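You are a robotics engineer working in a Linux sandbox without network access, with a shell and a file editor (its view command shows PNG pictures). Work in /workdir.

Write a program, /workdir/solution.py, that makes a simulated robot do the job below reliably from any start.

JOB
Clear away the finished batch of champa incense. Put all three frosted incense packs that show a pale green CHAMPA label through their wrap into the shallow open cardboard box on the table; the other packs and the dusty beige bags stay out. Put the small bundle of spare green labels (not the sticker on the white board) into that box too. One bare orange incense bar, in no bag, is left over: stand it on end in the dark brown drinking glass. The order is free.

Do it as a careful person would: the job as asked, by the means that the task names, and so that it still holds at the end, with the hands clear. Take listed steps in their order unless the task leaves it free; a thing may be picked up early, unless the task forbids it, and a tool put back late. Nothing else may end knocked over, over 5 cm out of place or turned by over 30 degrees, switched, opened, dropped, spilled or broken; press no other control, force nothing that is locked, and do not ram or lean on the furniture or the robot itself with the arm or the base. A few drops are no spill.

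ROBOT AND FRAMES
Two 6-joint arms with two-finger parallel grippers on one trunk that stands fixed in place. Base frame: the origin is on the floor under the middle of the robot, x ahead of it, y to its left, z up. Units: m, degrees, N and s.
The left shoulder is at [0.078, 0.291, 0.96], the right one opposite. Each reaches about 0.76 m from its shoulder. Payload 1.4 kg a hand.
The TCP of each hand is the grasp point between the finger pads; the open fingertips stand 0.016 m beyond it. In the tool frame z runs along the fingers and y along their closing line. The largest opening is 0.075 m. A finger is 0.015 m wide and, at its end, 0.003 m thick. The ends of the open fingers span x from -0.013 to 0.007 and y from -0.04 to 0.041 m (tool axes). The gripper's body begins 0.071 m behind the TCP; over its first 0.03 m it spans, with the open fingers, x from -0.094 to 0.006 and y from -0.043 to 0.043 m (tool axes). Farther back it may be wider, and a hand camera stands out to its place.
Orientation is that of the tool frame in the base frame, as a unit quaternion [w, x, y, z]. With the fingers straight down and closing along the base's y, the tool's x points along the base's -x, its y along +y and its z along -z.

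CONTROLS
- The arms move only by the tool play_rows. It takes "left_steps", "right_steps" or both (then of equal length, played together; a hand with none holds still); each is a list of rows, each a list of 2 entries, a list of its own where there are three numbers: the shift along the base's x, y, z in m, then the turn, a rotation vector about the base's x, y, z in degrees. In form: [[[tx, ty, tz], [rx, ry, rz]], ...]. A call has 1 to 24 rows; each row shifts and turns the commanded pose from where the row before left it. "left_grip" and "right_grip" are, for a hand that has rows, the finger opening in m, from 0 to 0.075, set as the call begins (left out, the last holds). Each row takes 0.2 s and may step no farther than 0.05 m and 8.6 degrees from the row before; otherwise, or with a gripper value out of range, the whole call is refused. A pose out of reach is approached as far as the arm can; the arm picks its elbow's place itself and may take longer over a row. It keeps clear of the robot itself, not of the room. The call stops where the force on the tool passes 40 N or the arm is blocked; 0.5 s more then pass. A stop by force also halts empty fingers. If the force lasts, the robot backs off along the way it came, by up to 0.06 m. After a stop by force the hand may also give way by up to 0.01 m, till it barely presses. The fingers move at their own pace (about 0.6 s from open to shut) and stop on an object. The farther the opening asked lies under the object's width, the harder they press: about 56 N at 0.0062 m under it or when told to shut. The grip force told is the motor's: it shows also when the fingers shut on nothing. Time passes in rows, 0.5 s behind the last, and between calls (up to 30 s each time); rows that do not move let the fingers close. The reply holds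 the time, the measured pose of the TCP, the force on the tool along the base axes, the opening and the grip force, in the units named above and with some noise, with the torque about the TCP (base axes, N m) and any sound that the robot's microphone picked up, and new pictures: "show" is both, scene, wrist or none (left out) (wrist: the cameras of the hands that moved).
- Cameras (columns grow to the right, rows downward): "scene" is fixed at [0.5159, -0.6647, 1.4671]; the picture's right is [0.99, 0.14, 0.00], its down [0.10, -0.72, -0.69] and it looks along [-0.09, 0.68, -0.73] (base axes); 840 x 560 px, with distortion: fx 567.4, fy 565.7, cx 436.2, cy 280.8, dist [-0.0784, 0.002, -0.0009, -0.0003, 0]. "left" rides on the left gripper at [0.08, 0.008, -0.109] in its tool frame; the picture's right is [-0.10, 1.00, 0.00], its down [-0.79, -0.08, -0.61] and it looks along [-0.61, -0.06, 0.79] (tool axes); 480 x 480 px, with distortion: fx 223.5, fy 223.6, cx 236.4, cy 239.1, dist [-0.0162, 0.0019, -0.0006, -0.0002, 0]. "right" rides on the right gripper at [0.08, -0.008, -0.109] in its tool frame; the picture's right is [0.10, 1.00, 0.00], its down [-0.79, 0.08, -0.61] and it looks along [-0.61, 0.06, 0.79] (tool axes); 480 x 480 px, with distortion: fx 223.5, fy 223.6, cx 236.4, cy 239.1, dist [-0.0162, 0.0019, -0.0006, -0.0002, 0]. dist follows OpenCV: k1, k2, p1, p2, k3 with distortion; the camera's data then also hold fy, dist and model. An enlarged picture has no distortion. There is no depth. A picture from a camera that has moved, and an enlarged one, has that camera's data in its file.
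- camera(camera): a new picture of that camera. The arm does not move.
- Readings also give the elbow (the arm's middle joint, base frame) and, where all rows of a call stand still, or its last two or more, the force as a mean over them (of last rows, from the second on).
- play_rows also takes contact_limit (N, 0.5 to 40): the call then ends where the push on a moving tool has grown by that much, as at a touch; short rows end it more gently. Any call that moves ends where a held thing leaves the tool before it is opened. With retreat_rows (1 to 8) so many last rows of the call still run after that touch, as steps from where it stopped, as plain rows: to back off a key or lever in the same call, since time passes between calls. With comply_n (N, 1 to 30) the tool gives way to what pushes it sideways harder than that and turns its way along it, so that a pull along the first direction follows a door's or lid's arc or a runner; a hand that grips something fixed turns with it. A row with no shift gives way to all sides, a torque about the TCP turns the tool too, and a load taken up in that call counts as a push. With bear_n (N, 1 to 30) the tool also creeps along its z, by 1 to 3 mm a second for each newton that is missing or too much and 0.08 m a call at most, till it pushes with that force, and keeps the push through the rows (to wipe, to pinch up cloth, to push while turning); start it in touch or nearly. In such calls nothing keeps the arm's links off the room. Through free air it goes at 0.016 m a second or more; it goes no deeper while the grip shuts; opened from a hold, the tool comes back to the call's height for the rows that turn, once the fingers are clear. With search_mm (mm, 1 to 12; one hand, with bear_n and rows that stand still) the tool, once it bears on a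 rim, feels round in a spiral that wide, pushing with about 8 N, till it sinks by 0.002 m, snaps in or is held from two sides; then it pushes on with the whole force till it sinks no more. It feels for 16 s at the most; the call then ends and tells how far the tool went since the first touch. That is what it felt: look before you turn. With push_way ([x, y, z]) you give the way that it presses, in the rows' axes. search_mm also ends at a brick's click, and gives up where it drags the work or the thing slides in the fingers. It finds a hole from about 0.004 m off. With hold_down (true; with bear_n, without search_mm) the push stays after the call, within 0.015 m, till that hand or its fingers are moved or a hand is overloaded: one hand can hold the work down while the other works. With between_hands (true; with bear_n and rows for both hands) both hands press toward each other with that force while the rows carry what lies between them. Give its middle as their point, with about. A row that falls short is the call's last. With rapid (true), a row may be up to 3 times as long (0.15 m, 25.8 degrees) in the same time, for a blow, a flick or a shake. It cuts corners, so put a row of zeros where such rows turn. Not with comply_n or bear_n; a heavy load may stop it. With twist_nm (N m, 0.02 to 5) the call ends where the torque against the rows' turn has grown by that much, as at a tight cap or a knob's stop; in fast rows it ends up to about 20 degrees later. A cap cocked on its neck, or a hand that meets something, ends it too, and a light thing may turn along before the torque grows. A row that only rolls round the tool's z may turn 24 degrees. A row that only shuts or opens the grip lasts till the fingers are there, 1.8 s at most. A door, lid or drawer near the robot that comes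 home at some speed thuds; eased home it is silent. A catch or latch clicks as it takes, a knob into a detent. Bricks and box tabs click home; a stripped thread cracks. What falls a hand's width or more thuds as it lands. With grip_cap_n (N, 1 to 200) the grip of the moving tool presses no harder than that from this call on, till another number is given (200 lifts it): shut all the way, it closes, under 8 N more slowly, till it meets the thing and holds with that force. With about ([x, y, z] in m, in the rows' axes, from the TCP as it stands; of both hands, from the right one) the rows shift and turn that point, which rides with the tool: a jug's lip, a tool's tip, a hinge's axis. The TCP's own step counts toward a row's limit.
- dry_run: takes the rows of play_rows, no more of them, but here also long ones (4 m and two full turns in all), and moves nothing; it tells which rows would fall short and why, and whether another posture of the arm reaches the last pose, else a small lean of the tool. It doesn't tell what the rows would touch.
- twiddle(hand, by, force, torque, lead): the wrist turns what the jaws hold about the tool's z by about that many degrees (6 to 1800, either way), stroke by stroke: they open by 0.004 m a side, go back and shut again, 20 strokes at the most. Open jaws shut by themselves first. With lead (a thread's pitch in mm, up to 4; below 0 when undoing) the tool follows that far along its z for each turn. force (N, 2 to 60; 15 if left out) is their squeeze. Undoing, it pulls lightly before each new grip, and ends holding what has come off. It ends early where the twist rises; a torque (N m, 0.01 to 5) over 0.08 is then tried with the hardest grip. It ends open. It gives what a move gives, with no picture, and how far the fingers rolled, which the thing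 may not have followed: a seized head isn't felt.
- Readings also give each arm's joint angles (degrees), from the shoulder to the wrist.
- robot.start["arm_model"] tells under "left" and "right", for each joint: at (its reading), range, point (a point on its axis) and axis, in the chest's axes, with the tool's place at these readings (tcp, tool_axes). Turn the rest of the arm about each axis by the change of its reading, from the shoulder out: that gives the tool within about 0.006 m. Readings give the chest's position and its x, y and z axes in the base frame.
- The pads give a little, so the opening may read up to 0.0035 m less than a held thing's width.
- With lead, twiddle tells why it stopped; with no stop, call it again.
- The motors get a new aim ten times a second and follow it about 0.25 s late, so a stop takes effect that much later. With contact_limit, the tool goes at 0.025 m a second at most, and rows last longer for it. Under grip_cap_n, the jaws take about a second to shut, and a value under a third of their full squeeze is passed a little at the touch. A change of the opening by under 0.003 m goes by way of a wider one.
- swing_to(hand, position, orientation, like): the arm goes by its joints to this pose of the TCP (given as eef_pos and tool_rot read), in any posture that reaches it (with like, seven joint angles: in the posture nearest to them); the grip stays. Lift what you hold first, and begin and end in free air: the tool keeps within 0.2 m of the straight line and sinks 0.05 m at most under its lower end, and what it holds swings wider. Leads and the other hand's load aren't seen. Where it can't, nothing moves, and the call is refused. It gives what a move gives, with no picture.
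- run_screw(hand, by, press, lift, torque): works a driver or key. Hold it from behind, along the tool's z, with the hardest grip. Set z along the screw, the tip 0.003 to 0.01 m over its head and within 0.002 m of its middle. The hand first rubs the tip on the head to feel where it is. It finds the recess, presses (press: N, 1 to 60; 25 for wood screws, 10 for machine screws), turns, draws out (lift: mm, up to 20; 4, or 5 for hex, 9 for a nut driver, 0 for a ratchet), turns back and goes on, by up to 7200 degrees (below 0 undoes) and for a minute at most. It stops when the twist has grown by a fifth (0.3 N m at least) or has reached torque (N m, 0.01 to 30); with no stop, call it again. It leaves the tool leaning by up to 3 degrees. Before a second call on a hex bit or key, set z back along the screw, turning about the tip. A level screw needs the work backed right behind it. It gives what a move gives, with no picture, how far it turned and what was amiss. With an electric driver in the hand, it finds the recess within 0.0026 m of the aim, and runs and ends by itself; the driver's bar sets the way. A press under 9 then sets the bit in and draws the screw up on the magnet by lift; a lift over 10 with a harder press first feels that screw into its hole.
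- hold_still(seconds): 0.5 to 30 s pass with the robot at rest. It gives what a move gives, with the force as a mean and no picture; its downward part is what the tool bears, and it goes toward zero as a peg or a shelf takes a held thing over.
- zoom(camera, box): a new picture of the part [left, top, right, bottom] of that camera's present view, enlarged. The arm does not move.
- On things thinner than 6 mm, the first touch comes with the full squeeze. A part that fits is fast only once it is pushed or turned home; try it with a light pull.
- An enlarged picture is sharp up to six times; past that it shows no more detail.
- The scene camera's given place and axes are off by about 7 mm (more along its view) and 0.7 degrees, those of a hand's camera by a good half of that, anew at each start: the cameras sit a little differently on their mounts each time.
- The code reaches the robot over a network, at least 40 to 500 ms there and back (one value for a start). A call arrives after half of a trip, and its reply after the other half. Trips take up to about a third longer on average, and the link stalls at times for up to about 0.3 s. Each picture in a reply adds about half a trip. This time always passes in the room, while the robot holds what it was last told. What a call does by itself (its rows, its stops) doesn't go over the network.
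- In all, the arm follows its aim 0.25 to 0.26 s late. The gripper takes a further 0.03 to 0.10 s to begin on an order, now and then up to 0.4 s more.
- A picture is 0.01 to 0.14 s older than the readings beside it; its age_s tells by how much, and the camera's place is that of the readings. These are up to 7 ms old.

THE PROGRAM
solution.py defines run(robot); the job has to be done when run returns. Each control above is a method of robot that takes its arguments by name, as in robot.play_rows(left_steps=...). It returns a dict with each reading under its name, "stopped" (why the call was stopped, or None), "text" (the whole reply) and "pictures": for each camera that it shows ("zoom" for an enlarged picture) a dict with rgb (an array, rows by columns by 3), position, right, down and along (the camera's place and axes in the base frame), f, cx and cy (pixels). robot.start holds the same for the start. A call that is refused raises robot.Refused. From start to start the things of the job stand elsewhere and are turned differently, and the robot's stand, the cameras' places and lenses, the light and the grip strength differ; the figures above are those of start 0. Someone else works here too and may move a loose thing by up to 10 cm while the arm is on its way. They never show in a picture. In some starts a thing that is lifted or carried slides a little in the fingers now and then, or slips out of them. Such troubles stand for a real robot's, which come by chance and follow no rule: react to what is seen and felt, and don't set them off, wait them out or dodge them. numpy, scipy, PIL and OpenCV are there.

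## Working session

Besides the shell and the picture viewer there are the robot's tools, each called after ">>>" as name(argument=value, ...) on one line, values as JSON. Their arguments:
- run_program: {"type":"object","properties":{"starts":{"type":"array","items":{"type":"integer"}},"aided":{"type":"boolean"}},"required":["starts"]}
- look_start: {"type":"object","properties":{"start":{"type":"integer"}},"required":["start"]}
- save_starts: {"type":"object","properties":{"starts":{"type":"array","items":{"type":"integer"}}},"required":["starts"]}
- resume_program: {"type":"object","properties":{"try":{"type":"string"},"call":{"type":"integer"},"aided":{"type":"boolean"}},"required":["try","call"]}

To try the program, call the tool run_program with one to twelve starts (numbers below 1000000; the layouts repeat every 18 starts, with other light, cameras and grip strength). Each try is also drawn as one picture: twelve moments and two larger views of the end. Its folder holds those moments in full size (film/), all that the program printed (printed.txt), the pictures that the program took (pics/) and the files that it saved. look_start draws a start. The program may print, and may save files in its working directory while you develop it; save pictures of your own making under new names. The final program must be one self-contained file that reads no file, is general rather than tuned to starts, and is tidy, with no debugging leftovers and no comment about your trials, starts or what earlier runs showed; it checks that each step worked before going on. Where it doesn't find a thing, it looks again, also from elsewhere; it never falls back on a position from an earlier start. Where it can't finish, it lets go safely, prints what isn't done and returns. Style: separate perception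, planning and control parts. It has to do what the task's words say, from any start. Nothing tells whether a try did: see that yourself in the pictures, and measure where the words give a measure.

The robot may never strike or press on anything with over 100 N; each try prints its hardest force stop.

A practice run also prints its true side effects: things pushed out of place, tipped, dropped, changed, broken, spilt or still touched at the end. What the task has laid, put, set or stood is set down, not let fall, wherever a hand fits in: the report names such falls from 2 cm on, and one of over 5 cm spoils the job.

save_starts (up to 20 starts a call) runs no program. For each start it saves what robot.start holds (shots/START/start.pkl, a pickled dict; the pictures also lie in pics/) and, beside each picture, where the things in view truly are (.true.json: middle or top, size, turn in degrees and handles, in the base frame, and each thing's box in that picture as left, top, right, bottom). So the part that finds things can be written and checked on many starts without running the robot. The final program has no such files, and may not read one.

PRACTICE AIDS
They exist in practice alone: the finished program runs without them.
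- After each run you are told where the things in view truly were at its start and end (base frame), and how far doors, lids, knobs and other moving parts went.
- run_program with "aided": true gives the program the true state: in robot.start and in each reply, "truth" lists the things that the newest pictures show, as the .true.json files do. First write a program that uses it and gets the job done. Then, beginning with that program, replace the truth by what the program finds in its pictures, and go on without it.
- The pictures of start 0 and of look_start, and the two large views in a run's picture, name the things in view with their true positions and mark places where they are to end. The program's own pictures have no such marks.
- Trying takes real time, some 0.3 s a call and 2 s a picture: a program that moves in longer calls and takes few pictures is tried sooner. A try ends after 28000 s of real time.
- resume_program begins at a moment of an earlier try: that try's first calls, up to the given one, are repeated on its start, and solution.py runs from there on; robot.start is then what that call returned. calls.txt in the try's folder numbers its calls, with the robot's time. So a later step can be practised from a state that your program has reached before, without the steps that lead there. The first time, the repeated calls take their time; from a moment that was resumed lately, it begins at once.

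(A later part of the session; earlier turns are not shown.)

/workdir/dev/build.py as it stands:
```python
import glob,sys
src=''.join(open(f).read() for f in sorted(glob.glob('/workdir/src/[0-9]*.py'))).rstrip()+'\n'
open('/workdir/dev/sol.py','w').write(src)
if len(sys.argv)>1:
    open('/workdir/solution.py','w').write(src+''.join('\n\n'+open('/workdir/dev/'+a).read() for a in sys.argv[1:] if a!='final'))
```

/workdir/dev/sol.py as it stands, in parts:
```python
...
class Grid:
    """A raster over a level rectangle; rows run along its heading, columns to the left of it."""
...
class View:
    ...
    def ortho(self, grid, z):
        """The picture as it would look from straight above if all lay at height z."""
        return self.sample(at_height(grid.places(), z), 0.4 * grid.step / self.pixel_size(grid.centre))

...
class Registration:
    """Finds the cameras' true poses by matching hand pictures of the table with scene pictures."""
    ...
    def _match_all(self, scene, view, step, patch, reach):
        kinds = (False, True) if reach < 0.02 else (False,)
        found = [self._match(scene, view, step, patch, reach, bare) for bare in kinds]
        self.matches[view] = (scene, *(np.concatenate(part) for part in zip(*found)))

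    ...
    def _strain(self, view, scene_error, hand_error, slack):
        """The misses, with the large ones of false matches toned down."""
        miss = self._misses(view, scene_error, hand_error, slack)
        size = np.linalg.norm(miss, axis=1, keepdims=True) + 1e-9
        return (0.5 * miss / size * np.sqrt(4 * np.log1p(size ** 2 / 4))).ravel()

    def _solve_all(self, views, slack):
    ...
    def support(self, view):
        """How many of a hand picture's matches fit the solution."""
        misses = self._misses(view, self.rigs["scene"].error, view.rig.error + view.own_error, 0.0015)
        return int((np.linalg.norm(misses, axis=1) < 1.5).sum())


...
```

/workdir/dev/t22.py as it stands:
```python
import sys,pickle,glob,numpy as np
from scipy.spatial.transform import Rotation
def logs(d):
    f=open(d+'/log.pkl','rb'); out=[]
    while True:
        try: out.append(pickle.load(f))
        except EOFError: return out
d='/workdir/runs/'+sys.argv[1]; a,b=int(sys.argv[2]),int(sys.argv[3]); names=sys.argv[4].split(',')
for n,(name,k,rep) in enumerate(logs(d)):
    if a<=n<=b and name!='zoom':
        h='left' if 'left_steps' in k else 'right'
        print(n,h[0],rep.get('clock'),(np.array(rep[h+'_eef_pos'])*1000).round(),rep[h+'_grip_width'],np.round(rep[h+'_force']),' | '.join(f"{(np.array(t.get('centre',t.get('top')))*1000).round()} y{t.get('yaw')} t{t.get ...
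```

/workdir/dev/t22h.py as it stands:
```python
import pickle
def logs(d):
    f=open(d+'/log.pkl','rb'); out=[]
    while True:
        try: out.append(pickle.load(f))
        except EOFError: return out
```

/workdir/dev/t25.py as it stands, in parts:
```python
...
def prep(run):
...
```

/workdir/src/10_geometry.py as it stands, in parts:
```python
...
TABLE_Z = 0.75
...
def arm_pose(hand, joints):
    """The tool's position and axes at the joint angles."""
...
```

View /workdir/pics/v.png

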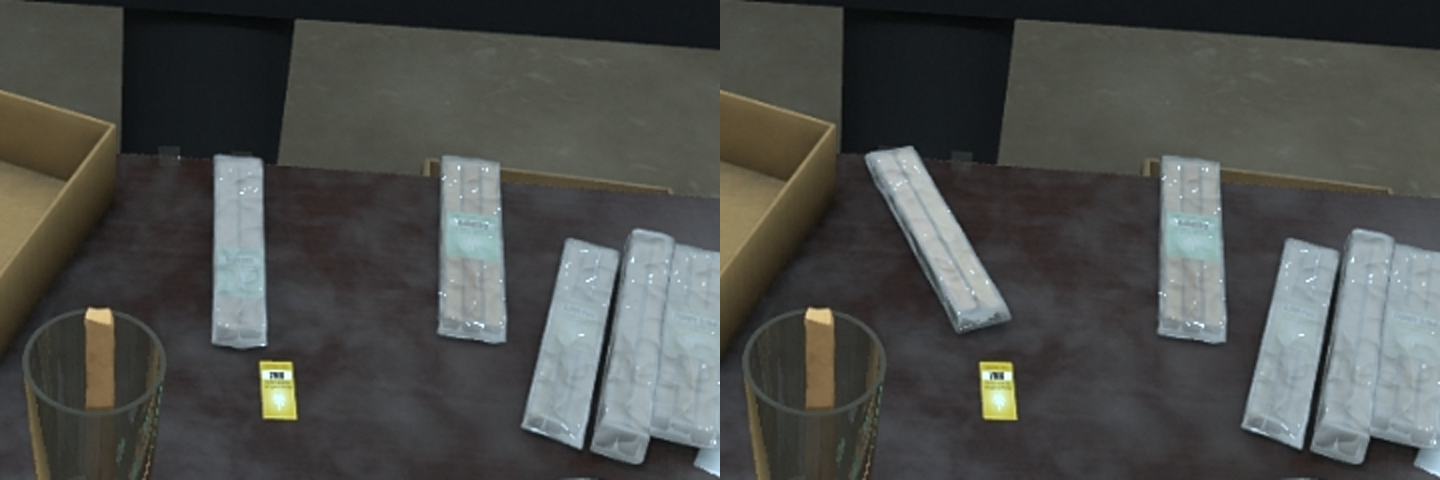

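```bash
cd /workdir/dev; python t22.py 012_start72 103 136 "0.042, 0.184" | cut -c1-200; python - <<'E'
import cv2,numpy as np,glob
d='/workdir/runs/012_start72/pics/'
import os
print(sorted(os.listdir(d))[-40:])
a=cv2.imread(d+'119_scene.png'); b=cv2.imread(d+'124_right.png'); c=cv2.imread(d+'123_right.png')
out=np.hstack([cv2.resize(a[160:400,440:720],None,fx=2,fy=2,interpolation=cv2.INTER_CUBIC),c,b])
cv2.imwrite('/workdir/pics/v.png',out)
E
```

```text
103 l 301.2 [384. 205. 764.] 0.0413 [-2.  2. 12.] [380. 210. 757.] y-94.0 t0 | [465. 263. 757.] y-107.0 t0 | [465. 342. 761.] y-106.0 t4
104 l 302.8 [386. 205. 838.] 0.0413 [-0.  1. -2.] [382. 210. 828.] y-94.0 t0 | [465. 263. 757.] y-107.0 t0 | [465. 342. 761.] y-106.0 t4
105 l 306.4 [354. 144. 829.] 0.0413 [ 2. -0. -1.] [357. 146. 816.] y-15.0 t1 | [465. 263. 757.] y-107.0 t0 | [465. 342. 761.] y-106.0 t4
106 l 308.6 [351. 141. 818.] 0.0413 [1. 1. 2.] [354. 143. 805.] y-15.0 t1 | [465. 263. 757.] y-107.0 t0 | [465. 342. 761.] y-106.0 t4
107 l 312.1 [346. 140. 770.] 0.0413 [0. 0. 0.] [350. 142. 757.] y-15.0 t1 | [465. 263. 757.] y-107.0 t0 | [465. 342. 761.] y-106.0 t4
108 l 313.8 [346. 142. 770.] 0.0413 [ 1. -1.  2.] [349. 143. 757.] y-15.0 t1 | [465. 263. 757.] y-107.0 t0 | [465. 342. 761.] y-106.0 t4
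109 l 315.0 [348. 141. 770.] 0.0534 [ 1. -0.  1.] [351. 142. 757.] y-15.0 t0 | [465. 263. 757.] y-107.0 t0 | [465. 342. 761.] y-106.0 t4
110 l 316.4 [348. 141. 846.] 0.0534 [-0.  1. -3.] [350. 143. 757.] y-15.0 t0 | [465. 263. 757.] y-107.0 t0 | [465. 342. 761.] y-106.0 t4
111 l 320.0 [249. 444. 991.] 0.0534 [ 1. -1. -2.] [350. 143. 757.] y-15.0 t0 | [465. 342. 761.] y-106.0 t4 | [465. 263. 757.] y-107.0 t0
115 r 334.4 [343. 146. 866.] 0.0744 [-3. -4. -1.] [350. 143. 757.] y-15.0 t0 | [465. 263. 757.] y-107.0 t0 | [465. 342. 761.] y-106.0 t4
116 r 337.0 [348. 155. 828.] 0.0744 [0. 2. 0.] [350. 143. 757.] y-15.0 t0 | [465. 263. 757.] y-107.0 t0 | [465. 342. 761.] y-106.0 t4
117 r 339.2 [344. 150. 901.] 0.0744 [-0. -1. -3.] [350. 143. 757.] y-15.0 t0 | [465. 263. 757.] y-107.0 t0 | [465. 342. 761.] y-106.0 t4
118 r 343.9 [ 237. -437. 1002.] 0.0744 [ 1. -2.  2.] [350. 143. 757.] y-15.0 t0 | [465. 342. 761.] y-106.0 t4 | [465. 263. 757.] y-107.0 t0
119 r 354.3 [354. 179. 872.] 0.0744 [-4. -7. -1.] [350. 143. 757.] y-15.0 t0 | [465. 263. 757.] y-107.0 t0 | [465. 342. 761.] y-106.0 t4
120 r 356.8 [352. 178. 824.] 0.0744 [3. 6. 0.] [350. 143. 757.] y-15.0 t0 | [465. 263. 757.] y-107.0 t0 | [465. 342. 761.] y-106.0 t4
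121 r 358.6 [354. 181. 817.] 0.0744 [0. 1. 1.] [350. 143. 757.] y-15.0 t0 | [465. 263. 757.] y-107.0 t0 | [465. 342. 761.] y-106.0 t4
122 r 359.9 [353. 180. 813.] 0.0744 [-2. -4. -1.] [350. 143. 757.] y-15.0 t0 | [465. 263. 757.] y-107.0 t0 | [465. 342. 761.] y-106.0 t4
123 r 361.2 [354. 180. 811.] 0.0744 [-2. -3.  0.] [350. 143. 757.] y-15.0 t0 | [465. 263. 757.] y-107.0 t0 | [465. 342. 761.] y-106.0 t4
124 r 363.4 [358. 180. 799.] 0.0745 [3. 5. 6.] [354. 148. 757.] y-15.0 t0 | [465. 263. 757.] y-107.0 t0 | [465. 342. 761.] y-106.0 t4
125 r 364.8 [360. 185. 800.] 0.0001 [2. 3. 5.] [388. 143. 757.] y-16.0 t0 | [465. 263. 757.] y-107.0 t0 | [465. 342. 761.] y-106.0 t4
126 r 366.1 [369. 187. 802.] 0.0748 [3. 4. 4.] [366. 153. 757.] y-16.0 t0 | [465. 263. 757.] y-107.0 t0 | [465. 342. 761.] y-106.0 t4
127 r 367.7 [370. 181. 900.] 0.0749 [-3. -4. -3.] [366. 153. 757.] y-16.0 t0 | [465. 263. 757.] y-107.0 t0 | [465. 342. 761.] y-106.0 t4
128 r 372.6 [ 244. -441. 1007.] 0.0749 [ 1. -2.  1.] [366. 153. 757.] y-16.0 t0 | [465. 342. 761.] y-106.0 t4 | [465. 263. 757.] y-107.0 t0
133 r 388.4 [352. 130. 866.] 0.0749 [-4. -4.  0.] [366. 153. 757.] y-16.0 t0 | [465. 263. 757.] y-107.0 t0 | [465. 342. 761.] y-106.0 t4
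134 r 390.8 [356. 136. 831.] 0.0749 [0. 1. 2.] [366. 153. 757.] y-16.0 t0 | [465. 263. 757.] y-107.0 t0 | [465. 342. 761.] y-106.0 t4
135 r 392.8 [355. 131. 897.] 0.0749 [ 3.  3. -1.] [366. 153. 757.] y-16.0 t0 | [465. 263. 757.] y-107.0 t0 | [465. 342. 761.] y-106.0 t4
136 r 397.6 [ 246. -440. 1003.] 0.0749 [ 2. -0.  2.] [366. 153. 757.] y-16.0 t0 | [465. 342. 761.] y-106.0 t4 | [465. 263. 757.] y-107.0 t0
['122_zoom.json', '122_zoom.png', '123_right.json', '123_right.png', '123_scene.json', '123_scene.png', '124_right.json', '124_right.png', '124_scene.json', '124_scene.png', '126_scene.json', '126_scene.png', '127_right.json', '127_right.png', '127_scene.json', '127_scene.png', '128_right.json', '128_right.png', '128_scene.json', '128_scene.png', '136_scene.json', '136_scene.png', '137_zoom.json', '137_zoom.png', '138_zoom.json', '138_zoom.png', '139_zoom.json', '139_zoom.png', '140_zoom.json', '140_zoom.png', '141_right.json', '141_right.png', '141_scene.json', '141_scene.png', '142_right.json', '142_right.png', '142_scene.json', '142_scene.png', '144_scene.json', '144_scene.png']
```

View /workdir/pics/v.png

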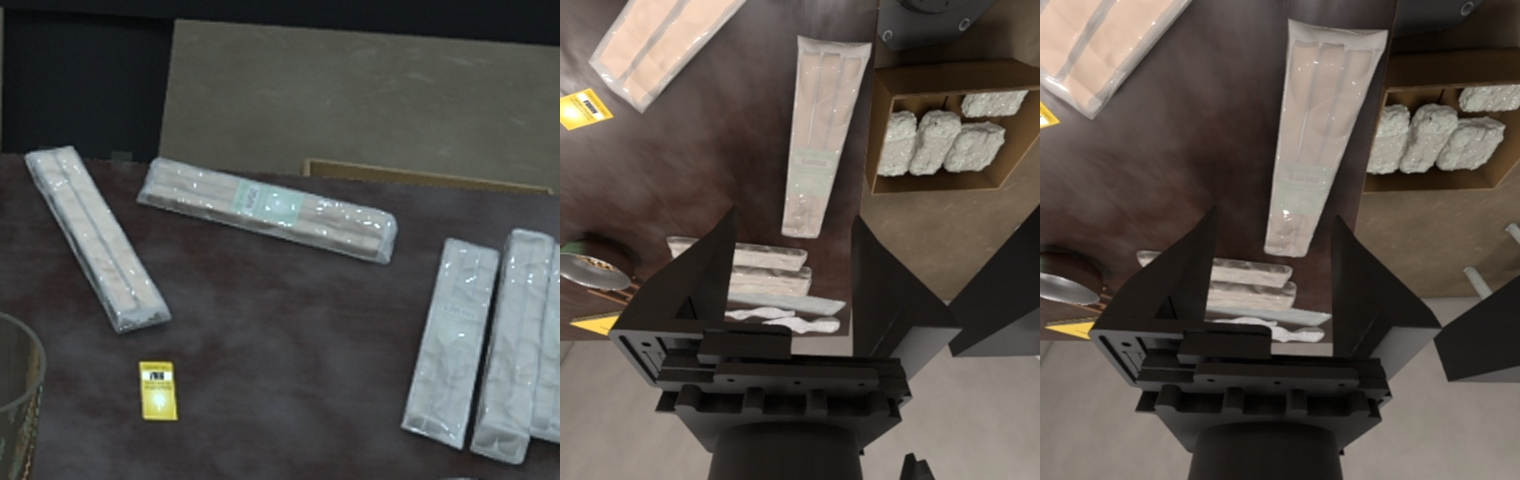

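```bash
cd /workdir/runs; for d in 010* 012*; do echo -n "$d: "; grep -A1 -h '^locate' $d/trace.txt | awk '/^locate/{n=$3; s=$5" "$6" "$7" "$8; getline; if ($0 ~ /find_holders/) printf "%s ", n; else printf "(%s) ", n}'; echo; done; grep -h '^calibrate' 012*/trace.txt | cut -c1-150; grep -h '^locate' 012*/trace.txt | sed 's/.*shift \[\(.*\)\] own.*/\1/' | awk '{print sqrt($1*$1+$2*$2), $3}' | sort -n | awk '{a[NR]=$1} END{print a[int(NR*.5)], a[int(NR*.9)], a[int(NR*.97)], a[NR]}'; grep -h '^touch_down' 012*/trace.txt | awk '{print $3}' | sort -n | awk '{a[NR]=$1} END{print a[1],a[int(NR*.03)],a[int(NR*.1)], a[int(NR*.5)], a[int(NR*.9)], a[int(NR*.97)], a[NR]}'
```

```text
010_start54: 49 (34) 54 69 (20) 52 86 (36) 31 (13) 90 82 (25) 38 
010_start55: 52 66 64 70 7 
010_start56: 87 60 68 (24) (16) 67 (18) 112 
010_start57: 73 55 67 (32) 91 
010_start58: 53 45 52 
010_start59: 41 45 (44) 36 55 
010_start60: 51 44 (33) 39 44 67 74 
010_start61: 44 49 22 (8) 10 
010_start62: 143 145 160 
010_start63: 118 (76) 136 (93) 104 107 144 (47) 58 53 (145) 115 (106) 118 (93) 27 (48) 72 (52) 
010_start64: 78 (72) 72 71 (60) 
010_start65: 62 65 60 
012_start66: 66 60 99 (27) 66 (95) 84 (47) 68 (98) 95 (48) 92 (121) 65 (33) 
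012_start67: 78 62 74 (6) 65 (39) 29 (14) 24 (14) 
012_start68: 89 80 83 (26) 56 (40) 58 (28) 71 (27) 112 (50) 80 (72) 
012_start69: 86 (62) 71 68 116 (60) 115 (41) 128 (10) 43 (14) 67 121 (4) 93 (15) 21 (10) 
012_start70: 48 (24) 76 82 55 (18) 37 (19) 35 (72) 28 (40) 54 (33) 
012_start71: 87 71 107 (112) 68 (49) 103 (3) 25 (117) 51 (24) 
012_start72: 14 (46) 54 (66) 82 41 80 (47) 67 (208) 72 (38) 9 3 1 
012_start73: 111 48 98 (136) 82 (67) 109 (41) 112 (144) 43 (25) 
012_start74: 64 86 (40) 64 91 (36) 68 (36) 30 (23) 
012_start76: 59 91 88 51 (18) 96 (19) 59 (25) 48 (17) 51 (19) 58 (26) 
012_start77: 57 (26) 26 58 88 (24) 69 (16) 101 (58) 42 (43) 48 (12) 31 (30) 
012_start79: 47 65 103 (44) 19 (38) 110 66 (36) 30 (48) 44 (22) 
calibrate edge 0.299 [[0.3, 0.7, -1.8, 2.3, 1.4, -0.4], [0.3, -1.2, 1.8, -2.6, 1.0, -1.1]]
calibrate edge 0.253 [[0.6, 0.9, -1.3, 1.0, 1.2, -1.3], [0.6, 0.0, 0.0, -0.1, 0.4, -2.9]]
calibrate edge 0.247 [[-0.5, -0.1, 0.9, -0.1, 0.0, 0.7], [-0.3, 0.1, 0.6, -1.0, 0.4, 1.1]]
calibrate edge 0.295 [[0.7, 0.8, -0.4, 1.9, 1.3, -2.3], [-0.1, 3.4, -2.2, 2.8, 0.2, -0.9]]
calibrate edge 0.253 [[1.2, 0.4, -0.7, 1.3, 2.6, 0.8], [0.1, -0.2, 0.5, -0.8, 1.2, 2.2]]
calibrate edge 0.251 [[0.2, 1.1, -0.4, 1.2, -0.1, -0.2], [0.8, 1.0, -0.3, 0.4, 1.6, -0.4]]
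calibrate edge 0.291 [[0.7, 0.8, -1.8, 3.7, 1.6, 3.4], [0.9, 4.7, -3.2, 4.3, 1.1, -3.2]]
calibrate edge 0.253 [[-0.4, 1.5, -0.8, 0.8, -0.6, -0.6], [0.9, -2.3, 1.7, -1.9, 1.0, -1.3]]
calibrate edge 0.255 [[0.3, -1.6, 1.9, -2.4, -0.2, -0.5], [0.6, 2.4, -3.0, 3.5, 2.2, -0.3]]
calibrate edge 0.205 [[-0.2, -0.7, 1.2, -1.5, -1.3, -3.6], [-0.3, 1.1, -0.0, -0.1, -0.4, -0.8]]
calibrate edge 0.295 [[0.5, 1.4, -0.3, 0.6, 1.6, -0.7], [-0.6, -0.4, 0.5, 0.9, -0.3, 1.6]]
calibrate edge 0.247 [[1.0, 0.6, -1.7, 0.9, 2.0, -0.1], [1.9, 1.7, -1.3, 0.2, 2.8, -2.3]]
3.16228 7.61577 12 19.8494
-22.6 -8.5 -6.6 -0.8 4.0 5.6 8.2
```

```bash
cd /workdir/dev; python build.py; cat > t30.py <<'E'
from t25 import *
np.set_printoptions(precision=1,suppress=True)
run=sys.argv[1]; first,out,log=prep(run); ov=None
reg=Registration({n:first[0].rig for n in ('scene',)})
for kind,n,sc,w,rep in out:
    if kind=='overview': ov=sc
    if str(n) in sys.argv[2:]:
        reg.rigs={'scene':sc.rig}
        w.own_error=np.zeros(6)
        print(n,np.degrees(w.joints))
        spread=2*reg.POSTURE_SPREAD
        for *level,slack in ((0.004,0.09,0.06,0.008),)+reg.LEVELS[1:]:
            reg._match_all(ov,w,*level)
            def residuals(s): return np.r_[s, reg._strain(w, ov.rig.error, w.rig.error+s*spread, slack)]
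            w.own_error=least_squares(residuals,w.own_error/spread,max_nfev=30).x*spread
            print('  ',level,len(reg.matches[w][1]),reg.support(w),np.degrees(w.own_error),(arm_pose(w.camera,w.joints+w.rig.error+w.own_error)[0]-arm_pose(w.camera,w.joints+w.rig.error)[0])*1000)
        g=Grid(w.tool[0],(0.5,0.6),0.001)
        ims=[v.ortho(g,TABLE_Z+0.009) for v in (ov,w)]
        cv2.imwrite(f'/workdir/pics/v{n}.png',np.hstack([(a*s[...,None])[...,::-1] for a,s in ims]))
E
python t30.py 012_start72 9 83 115 119 133
```

```text
9 [51.2 51.5 62.5 53.7 95.8 62.6]
   [0.004, 0.09, 0.06] 25 11 [-0.6 -0.1  0.2  1.1  1.3 -0.1] [  3.9 -10.   -0.8]
   [0.003, 0.07, 0.03] 21 10 [-0.5 -0.1  0.3  1.8  1.  -0.1] [  0.2 -10.9  -0.4]
   [0.002, 0.05, 0.012] 29 19 [-0.1 -0.6  0.1  2.5  1.1 -0.8] [ -2.3 -10.5   4.5]
   [0.002, 0.05, 0.008] 14 11 [-0.2 -0.9 -0.   2.7  1.1 -1. ] [ -1.8 -10.6   7.3]
83 [41.8 54.7 50.3 66.7 90.4 44.1]
   [0.004, 0.09, 0.06] 27 13 [-0.6 -0.3 -0.1  0.7  1.3  0. ] [ 4.5 -7.6  2.5]
   [0.003, 0.07, 0.03] 63 45 [-0.6 -0.7 -0.3  1.3  1.5 -0.3] [ 4.2 -9.   6.6]
   [0.002, 0.05, 0.012] 104 79 [-1.2 -1.  -0.7  1.2  1.3 -1.1] [ 10.  -11.   10.6]
   [0.002, 0.05, 0.008] 83 60 [-1.3 -0.9 -1.   1.4  1.4 -1.2] [ 10.3 -11.2  10.7]
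115 [ 56.9  54.8  50.3  55.3  84.1 -13.5]
   [0.004, 0.09, 0.06] 22 10 [-0.5  0.   0.1  0.3  1.2 -0.2] [ 6.4 -5.8 -0.6]
   [0.003, 0.07, 0.03] 39 12 [-0.6 -0.2  0.1  1.2  0.4 -0.7] [ 3.4 -8.2  1.1]
   [0.002, 0.05, 0.012] 29 17 [-0.7 -0.2  0.2  1.8  0.2 -0.5] [  2.  -10.8   0.7]
   [0.002, 0.05, 0.008] 13 8 [-0.3 -0.3  0.3  2.1  0.7 -0.2] [ -0.7 -10.8   1.1]
119 [ 57.3  58.9  42.5  53.2  82.7 -12.6]
   [0.004, 0.09, 0.06] 20 8 [-0.6  0.   0.1  0.2  1.1 -0. ] [ 6.6 -5.4 -0.9]
   [0.003, 0.07, 0.03] 25 10 [-0.6  0.2  0.2  0.2  1.1 -0.7] [ 6.6 -6.5 -2.9]
   [0.002, 0.05, 0.012] 32 20 [-0.4  0.2  0.3  0.7  0.7 -0.7] [ 3.4 -7.3 -3.7]
   [0.002, 0.05, 0.008] 10 9 [-0.3  0.7  0.4 -0.4  0.8 -0.7] [ 4.1 -4.1 -8. ]
133 [ 53.4  35.8  89.4  17.8  78.6 -13.6]
   [0.004, 0.09, 0.06] 19 9 [-0.6  0.1  0.1  0.2  1.2 -0.1] [ 6.3 -6.3 -2.3]
   [0.003, 0.07, 0.03] 25 14 [-0.6  0.1  0.2  0.7  0.8  0.1] [ 3.9 -7.7 -3.1]
   [0.002, 0.05, 0.012] 30 14 [-1.1 -0.1  0.3  0.2  0.6 -0.4] [ 8.9 -8.4 -1. ]
   [0.002, 0.05, 0.008] 25 17 [-1.4 -0.3  0.2  0.4  0.5 -0.4] [10.8 -9.7  1.1][ WARN:0@25.201] global loadsave.cpp:1063 imwrite_ Unsupported depth image for selected encoder is fallbacked to CV_8U.
```

View /workdir/pics/v119.png

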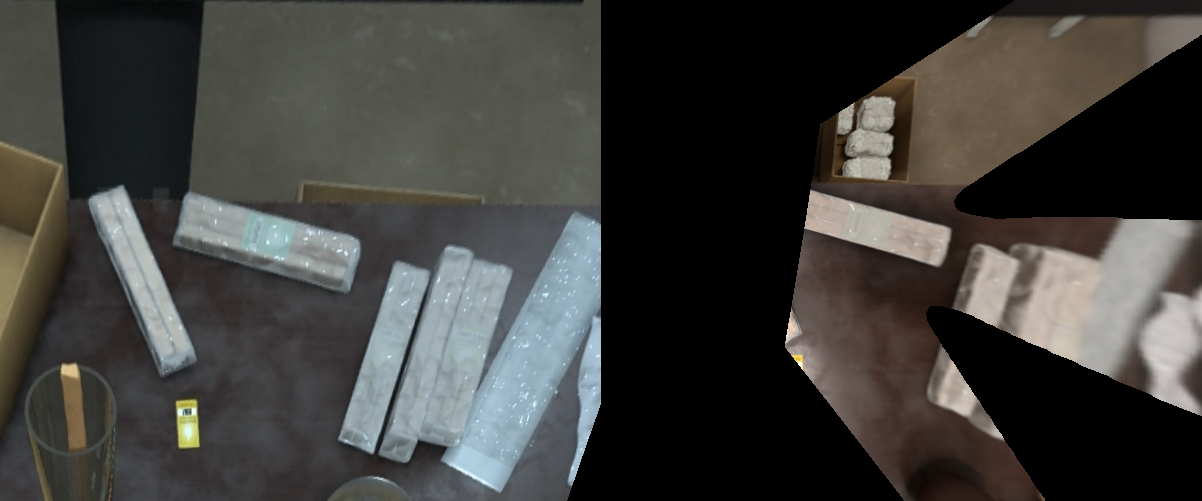

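View /workdir/pics/v83.png

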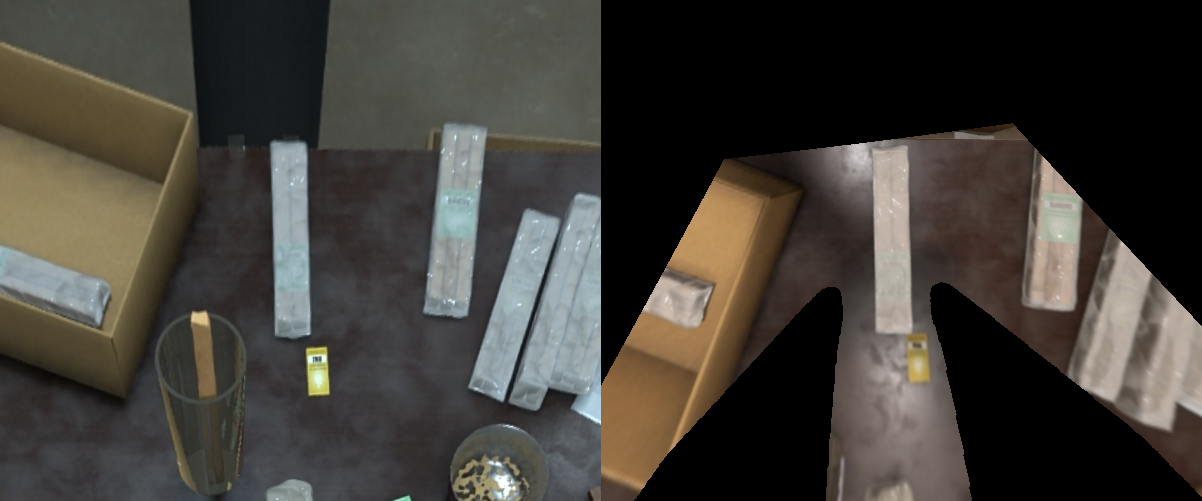

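```bash
cd /workdir/dev; cat > t31.py <<'E'
from t25 import *
np.set_printoptions(precision=1,suppress=True,linewidth=200)
run=sys.argv[1]; first,out,log=prep(run); ov=None
rigs={'scene':out[0][2].rig,'left':first[0].rig,'right':first[1].rig}
reg=Registration(rigs); pairs=[(out[0][2],v,0) for v in first]
for kind,n,sc,w,rep in out:
    if kind=='overview': ov=sc; fresh=True
    elif kind=='hover' and fresh: pairs.append((ov,w,n)); fresh=False
def show():
    print('scene',np.degrees(rigs['scene'].error[:3]),rigs['scene'].error[3:]*1000,'L',np.degrees(rigs['left'].error),'R',np.degrees(rigs['right'].error))
    for s,w,n in pairs: print('  ',n,w.camera,np.degrees(w.joints).round(),reg.support(w) if w in reg.matches else '',np.degrees(w.own_error),'tcp err',(arm_pose(w.camera,w.joints+w.rig.error+w.own_error)[0]-w.tool[0])*1000)
show()
reg.TOOL_SPREAD=float(sys.argv[2])
for *level,slack in reg.LEVELS[1:2]*2+reg.LEVELS[2:]*2:
    for s,w,n in pairs: reg._match_all(s,w,*level)
    reg._solve_all([w for s,w,n in pairs],slack)
show()
E
time python t31.py 012_start72 0.03
```

```text
scene [ 0.9 -1.  -0.5] [-7.7  0.9  1.6] L [ 0.7  0.8 -1.8  3.7  1.6  3.4] R [ 0.9  4.7 -3.2  4.3  1.1 -3.2]
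   0 left [42. 12. 84. 84. 90. 42.]  [-0.1  0.2  0.1 -0.   0.2 -0.1] tcp err [-5.   5.1  3.2]
   0 right [29. 12. 84. 83. 90. 29.]  [-0.2  0.2  0.1 -0.1  0.3 -0.2] tcp err [-1.6 -4.4 -8.5]
   0 left [19. 38. 62. 79. 91. 19.]  [ 0.2 -0.2 -0.1  0.2 -0.1  0.1] tcp err [-9.3 -0.7  5.7]
   0 right [16. 16. 90. 73. 91. 17.]  [ 0.3 -0.1 -0.2  0.3 -0.2  0.1] tcp err [-5.  -0.3 -6.8]
   8 right [51. 50. 58. 61. 96. 60.]  [-0.4  0.6  0.7  0.   0.7 -1.7] tcp err [ -9.8 -17.3 -33.3]
   21 left [33. 55. 56. 59. 92. 29.]  [-0.6 -0.1  0.   0.8 -0.7 -0.9] tcp err [-9.3  6.5  2.4]
   37 right [ 61.  54.  53.  66.  97. -85.]  [-1.4 -0.7 -0.1  1.5  1.2 -1.6] tcp err [  3.3 -17.2 -16.7]
   54 left [12. 54. 58. 45. 90.  2.]  [-0.3  0.   0.3  0.1 -1.4 -0.9] tcp err [-11.6  -2.1  -2.9]
   65 left [17. 57. 53. 69. 88.  8.]  [-0.3 -0.2 -0.1  0.2 -0.7 -0.6] tcp err [-9.4  0.1  5.6]
   83 right [42. 55. 50. 67. 90. 44.]  [-1.4 -0.8 -1.   1.4  1.2 -1.3] tcp err [ -2.1 -19.7 -13.6]
   98 left [ 14.  30. 101.  50.  87.   6.]  [-0.  -0.7  0.3  0.2 -0.3  0.1] tcp err [-8.  -0.7  7.5]
   115 right [ 57.  55.  50.  55.  84. -13.]  [-0.1  0.1  0.4  2.4  0.5 -0.2] tcp err [-12.8 -20.4 -30.4]
   119 right [ 57.  59.  43.  53.  83. -13.]  [0. 0. 0. 0. 0. 0.] tcp err [ -9.3  -9.2 -30.9]
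   133 right [ 53.  36.  89.  18.  79. -14.]  [0. 0. 0. 0. 0. 0.] tcp err [ -6.   -4.2 -29.7]
scene [ 0.8 -1.1 -0.7] [ -7.1 -12.7  10.2] L [ 1.9  0.5 -2.2  4.9  1.3  4.2] R [-1.1  2.  -0.9  5.5  1.4 -5.1]
   0 left [42. 12. 84. 84. 90. 42.] 113 [ 0.3  0.5 -0.3 -0.4  0.2  0.4] tcp err [-11.9  -2.    6.8]
   0 right [29. 12. 84. 83. 90. 29.] 147 [ 0.2  0.1  0.2 -0.9 -0.1  0.5] tcp err [ -9.  -17.7  -3.5]
   0 left [19. 38. 62. 79. 91. 19.] 184 [ 0.2 -0.1 -0.1 -0.1  0.1  0.3] tcp err [-14.2  -9.5   9.2]
   0 right [16. 16. 90. 73. 91. 17.] 128 [ 0.5  0.  -0.  -0.8 -0.4  0.6] tcp err [-13.  -13.4  -2.8]
   8 right [51. 50. 58. 61. 96. 60.] 93 [-0.3  0.  -0.1 -0.   0.6 -0.3] tcp err [ -0.9 -32.3 -14.2]
   21 left [33. 55. 56. 59. 92. 29.] 61 [-0.3  0.1  0.1  0.   0.1 -0.3] tcp err [-15.8  -4.4   4.1]
   37 right [ 61.  54.  53.  66.  97. -85.] 99 [ 0.   0.1  0.2  0.4  0.1 -0.1] tcp err [  0.9 -26.  -13.9]
   54 left [12. 54. 58. 45. 90.  2.] 42 [-0.2  0.1  0.2  0.3 -0.  -0.4] tcp err [-16.4 -12.    0.8]
   65 left [17. 57. 53. 69. 88.  8.] 83 [-0.1 -0.1 -0.  -0.1 -0.2 -0.3] tcp err [-14.   -9.7   8.8]
   83 right [42. 55. 50. 67. 90. 44.] 73 [-0.1 -0.1 -0.2  0.1  0.4  0.1] tcp err [ -6.1 -29.8 -10.6]
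   98 left [ 14.  30. 101.  50.  87.   6.] 80 [ 0.1 -0.5  0.1  0.6 -0.1  0.4] tcp err [-12.6  -8.7  11.5]
   115 right [ 57.  55.  50.  55.  84. -13.] 60 [-0.4 -0.2 -0.1  0.7 -0.5 -0.4] tcp err [  3.3 -30.9 -14.3]
   119 right [ 57.  59.  43.  53.  83. -13.] 63 [-0.1  0.   0.1  0.4  0.1 -0.3] tcp err [  3.4 -30.3 -20.2]
   133 right [ 53.  36.  89.  18.  79. -14.] 53 [-0.   0.  -0.1  0.4 -0.  -0.1] tcp err [  2.8 -26.3 -22.2]
real	1m3.144s
user	1m10.781s
sys	0m2.459s
```

```bash
cd /workdir/dev; nproc; cat > t32.py <<'E'
from t25 import *
from multiprocessing import Pool
np.set_printoptions(precision=1,suppress=True,linewidth=200)
def one(a):
    run,gain,wide,levels=a
    first,out,log=prep(run); ov=None; res=[]
    rigs={'scene':out[0][2].rig,'left':first[0].rig,'right':first[1].rig}; reg=Registration(rigs)
    for kind,n,sc,w,rep in out:
        if kind=='overview': ov=sc; fresh=True
        elif kind=='hover' and fresh:
            fresh=False; w.own_error=np.zeros(6); spread=wide*reg.POSTURE_SPREAD
            for *level,slack in [reg.LEVELS[k] for k in levels]:
                reg._match_all(ov,w,*level)
                def residuals(s): return np.r_[s, reg._strain(w, ov.rig.error, w.rig.error+s*spread, slack)]
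                w.own_error=least_squares(residuals,w.own_error/spread,max_nfev=30).x*spread
            s=reg.support(w)
            d=(arm_pose(w.camera,w.joints+w.rig.error+w.own_error)[0]-arm_pose(w.camera,w.joints+w.rig.error)[0])*1000
            res.append((s,np.hypot(*d[:2]),abs(d[2])))
            if s>=20: w.rig.error=w.rig.error+gain*w.own_error
    return res
if __name__=='__main__':
    runs=[os.path.basename(d) for d in sorted(glob.glob('/workdir/runs/012_*'))]
    with Pool(int(os.cpu_count())) as P:
        P.map(prep_:=one,[(r,0,2,()) for r in []])
        for cfg in eval(sys.argv[1]):
            R=P.map(one,[(r,*cfg) for r in runs]); A=np.array(sum(R,[]))
            print(cfg,'n',len(A),'support',np.percentile(A[:,0],(0,3,10,50)),'xy',np.percentile(A[:,1],(50,90,97,100)),'z',np.percentile(A[:,2],(50,90,97,100)),'72:',[r[0] for r in R[6]],flush=True)
E
time timeout 560 python t32.py "[(0,2,(1,2,3)),(0.5,2,(1,2,3))]"
```

```text
2
(0, 2, (1, 2, 3)) n 98 support [ 2.  16.3 29.4 67. ] xy [ 3.2  9.1 15.6 19.4] z [ 1.4  6.   8.1 10.7] 72: [17, 51, 81, 43, 78, 73, 72, 9, 4, 2]
(0.5, 2, (1, 2, 3)) n 98 support [17.  25.6 36.4 66.5] xy [ 2.6  8.3 10.7 18. ] z [1.1 3.9 7.4 8.1] 72: [17, 51, 81, 44, 74, 63, 74, 61, 62, 61]
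real	3m18.576s
user	5m53.526s
sys	0m23.759s
```

```bash
cd /workdir/dev; cp sol.py /tmp/sol_old.py; timeout 570 python t32.py "[(0.7,2,(1,2,3)),(0.5,3,(1,1,2,3)),(0.5,2,(1,1,2,3))]"; cat ed.py
```

```text
(0.7, 2, (1, 2, 3)) n 98 support [17.  25.7 35.4 66.5] xy [ 2.6  7.8 11.  18. ] z [1.1 3.9 6.9 8. ] 72: [17, 51, 81, 48, 79, 65, 73, 57, 58, 56]
(0.5, 3, (1, 1, 2, 3)) n 98 support [22.  28.5 35.7 66.5] xy [ 2.9  8.1 11.5 22.6] z [1.2 3.9 6.1 7.2] 72: [51, 57, 83, 44, 79, 65, 78, 62, 62, 61]
(0.5, 2, (1, 1, 2, 3)) n 98 support [10.  26.5 34.8 66. ] xy [ 2.6  8.2 10.8 18.1] z [1.  4.1 7.3 8.6] 72: [10, 52, 80, 43, 78, 67, 74, 62, 61, 58]
def sub(f,a,b,c=1):
    f='/workdir/src/'+f; s=open(f).read(); assert a in s,(f,a); open(f,'w').write(s.replace(a,b,c))
def cut(f,a,b,new=''):
    f='/workdir/src/'+f; s=open(f).read(); i=s.index(a); j=s.index(b,i) if b else len(s); open(f,'w').write(s[:i]+new+s[j:])
G,V,T,S,P,C,J='10_geometry.py 20_views.py 30_things.py 35_survey.py 40_planning.py 50_control.py 60_job.py'.split()
```

```bash
cd /workdir/dev; cat > t33.py <<'E'
import sys,glob,os,numpy as np
from t22h import logs
for run in sys.argv[1:]:
    last={}
    for n,(name,k,rep) in enumerate(logs('/workdir/runs/'+run)):
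        if name=='zoom': continue
        h='left' if 'left_steps' in k else 'right'
        for t in rep.get('truth') or []:
            if t['name'] in('open order box',) or 'glass' in t['name'] or 'bowl' in t['name']:
                c=np.array(t.get('centre',t.get('top')))*1000
                if t['name'] in last and np.abs(c-last[t['name']]).max()>1.5: print(run,n,t['name'],last[t['name']],'->',c,h,np.array(rep[h+'_eef_pos'])*1000,rep[h+'_grip_width'],rep[h+'_force'],len(k[h+'_steps']),k.get('contact_limit'))
                last[t['name']]=c
E
python t33.py $(cd ../runs; ls -d 012*)
```

```text
012_start66 60 open order box [ 443. -171.  785.] -> [ 443. -174.  785.] right [ 442.6 -198.3  769.9] 0.0474 [1.7, 0.5, 0.9] 1 None
012_start69 109 open order box [ 406. -238.  785.] -> [ 409. -239.  785.] right [ 377.  -229.1  772.7] 0.0457 [1.5, 1.4, 0.4] 1 None
012_start70 62 open order box [445. -99. 785.] -> [ 450. -101.  785.] left [407.4 -78.7 774. ] 0.0476 [0.2, -0.4, 7.6] 1 None
```

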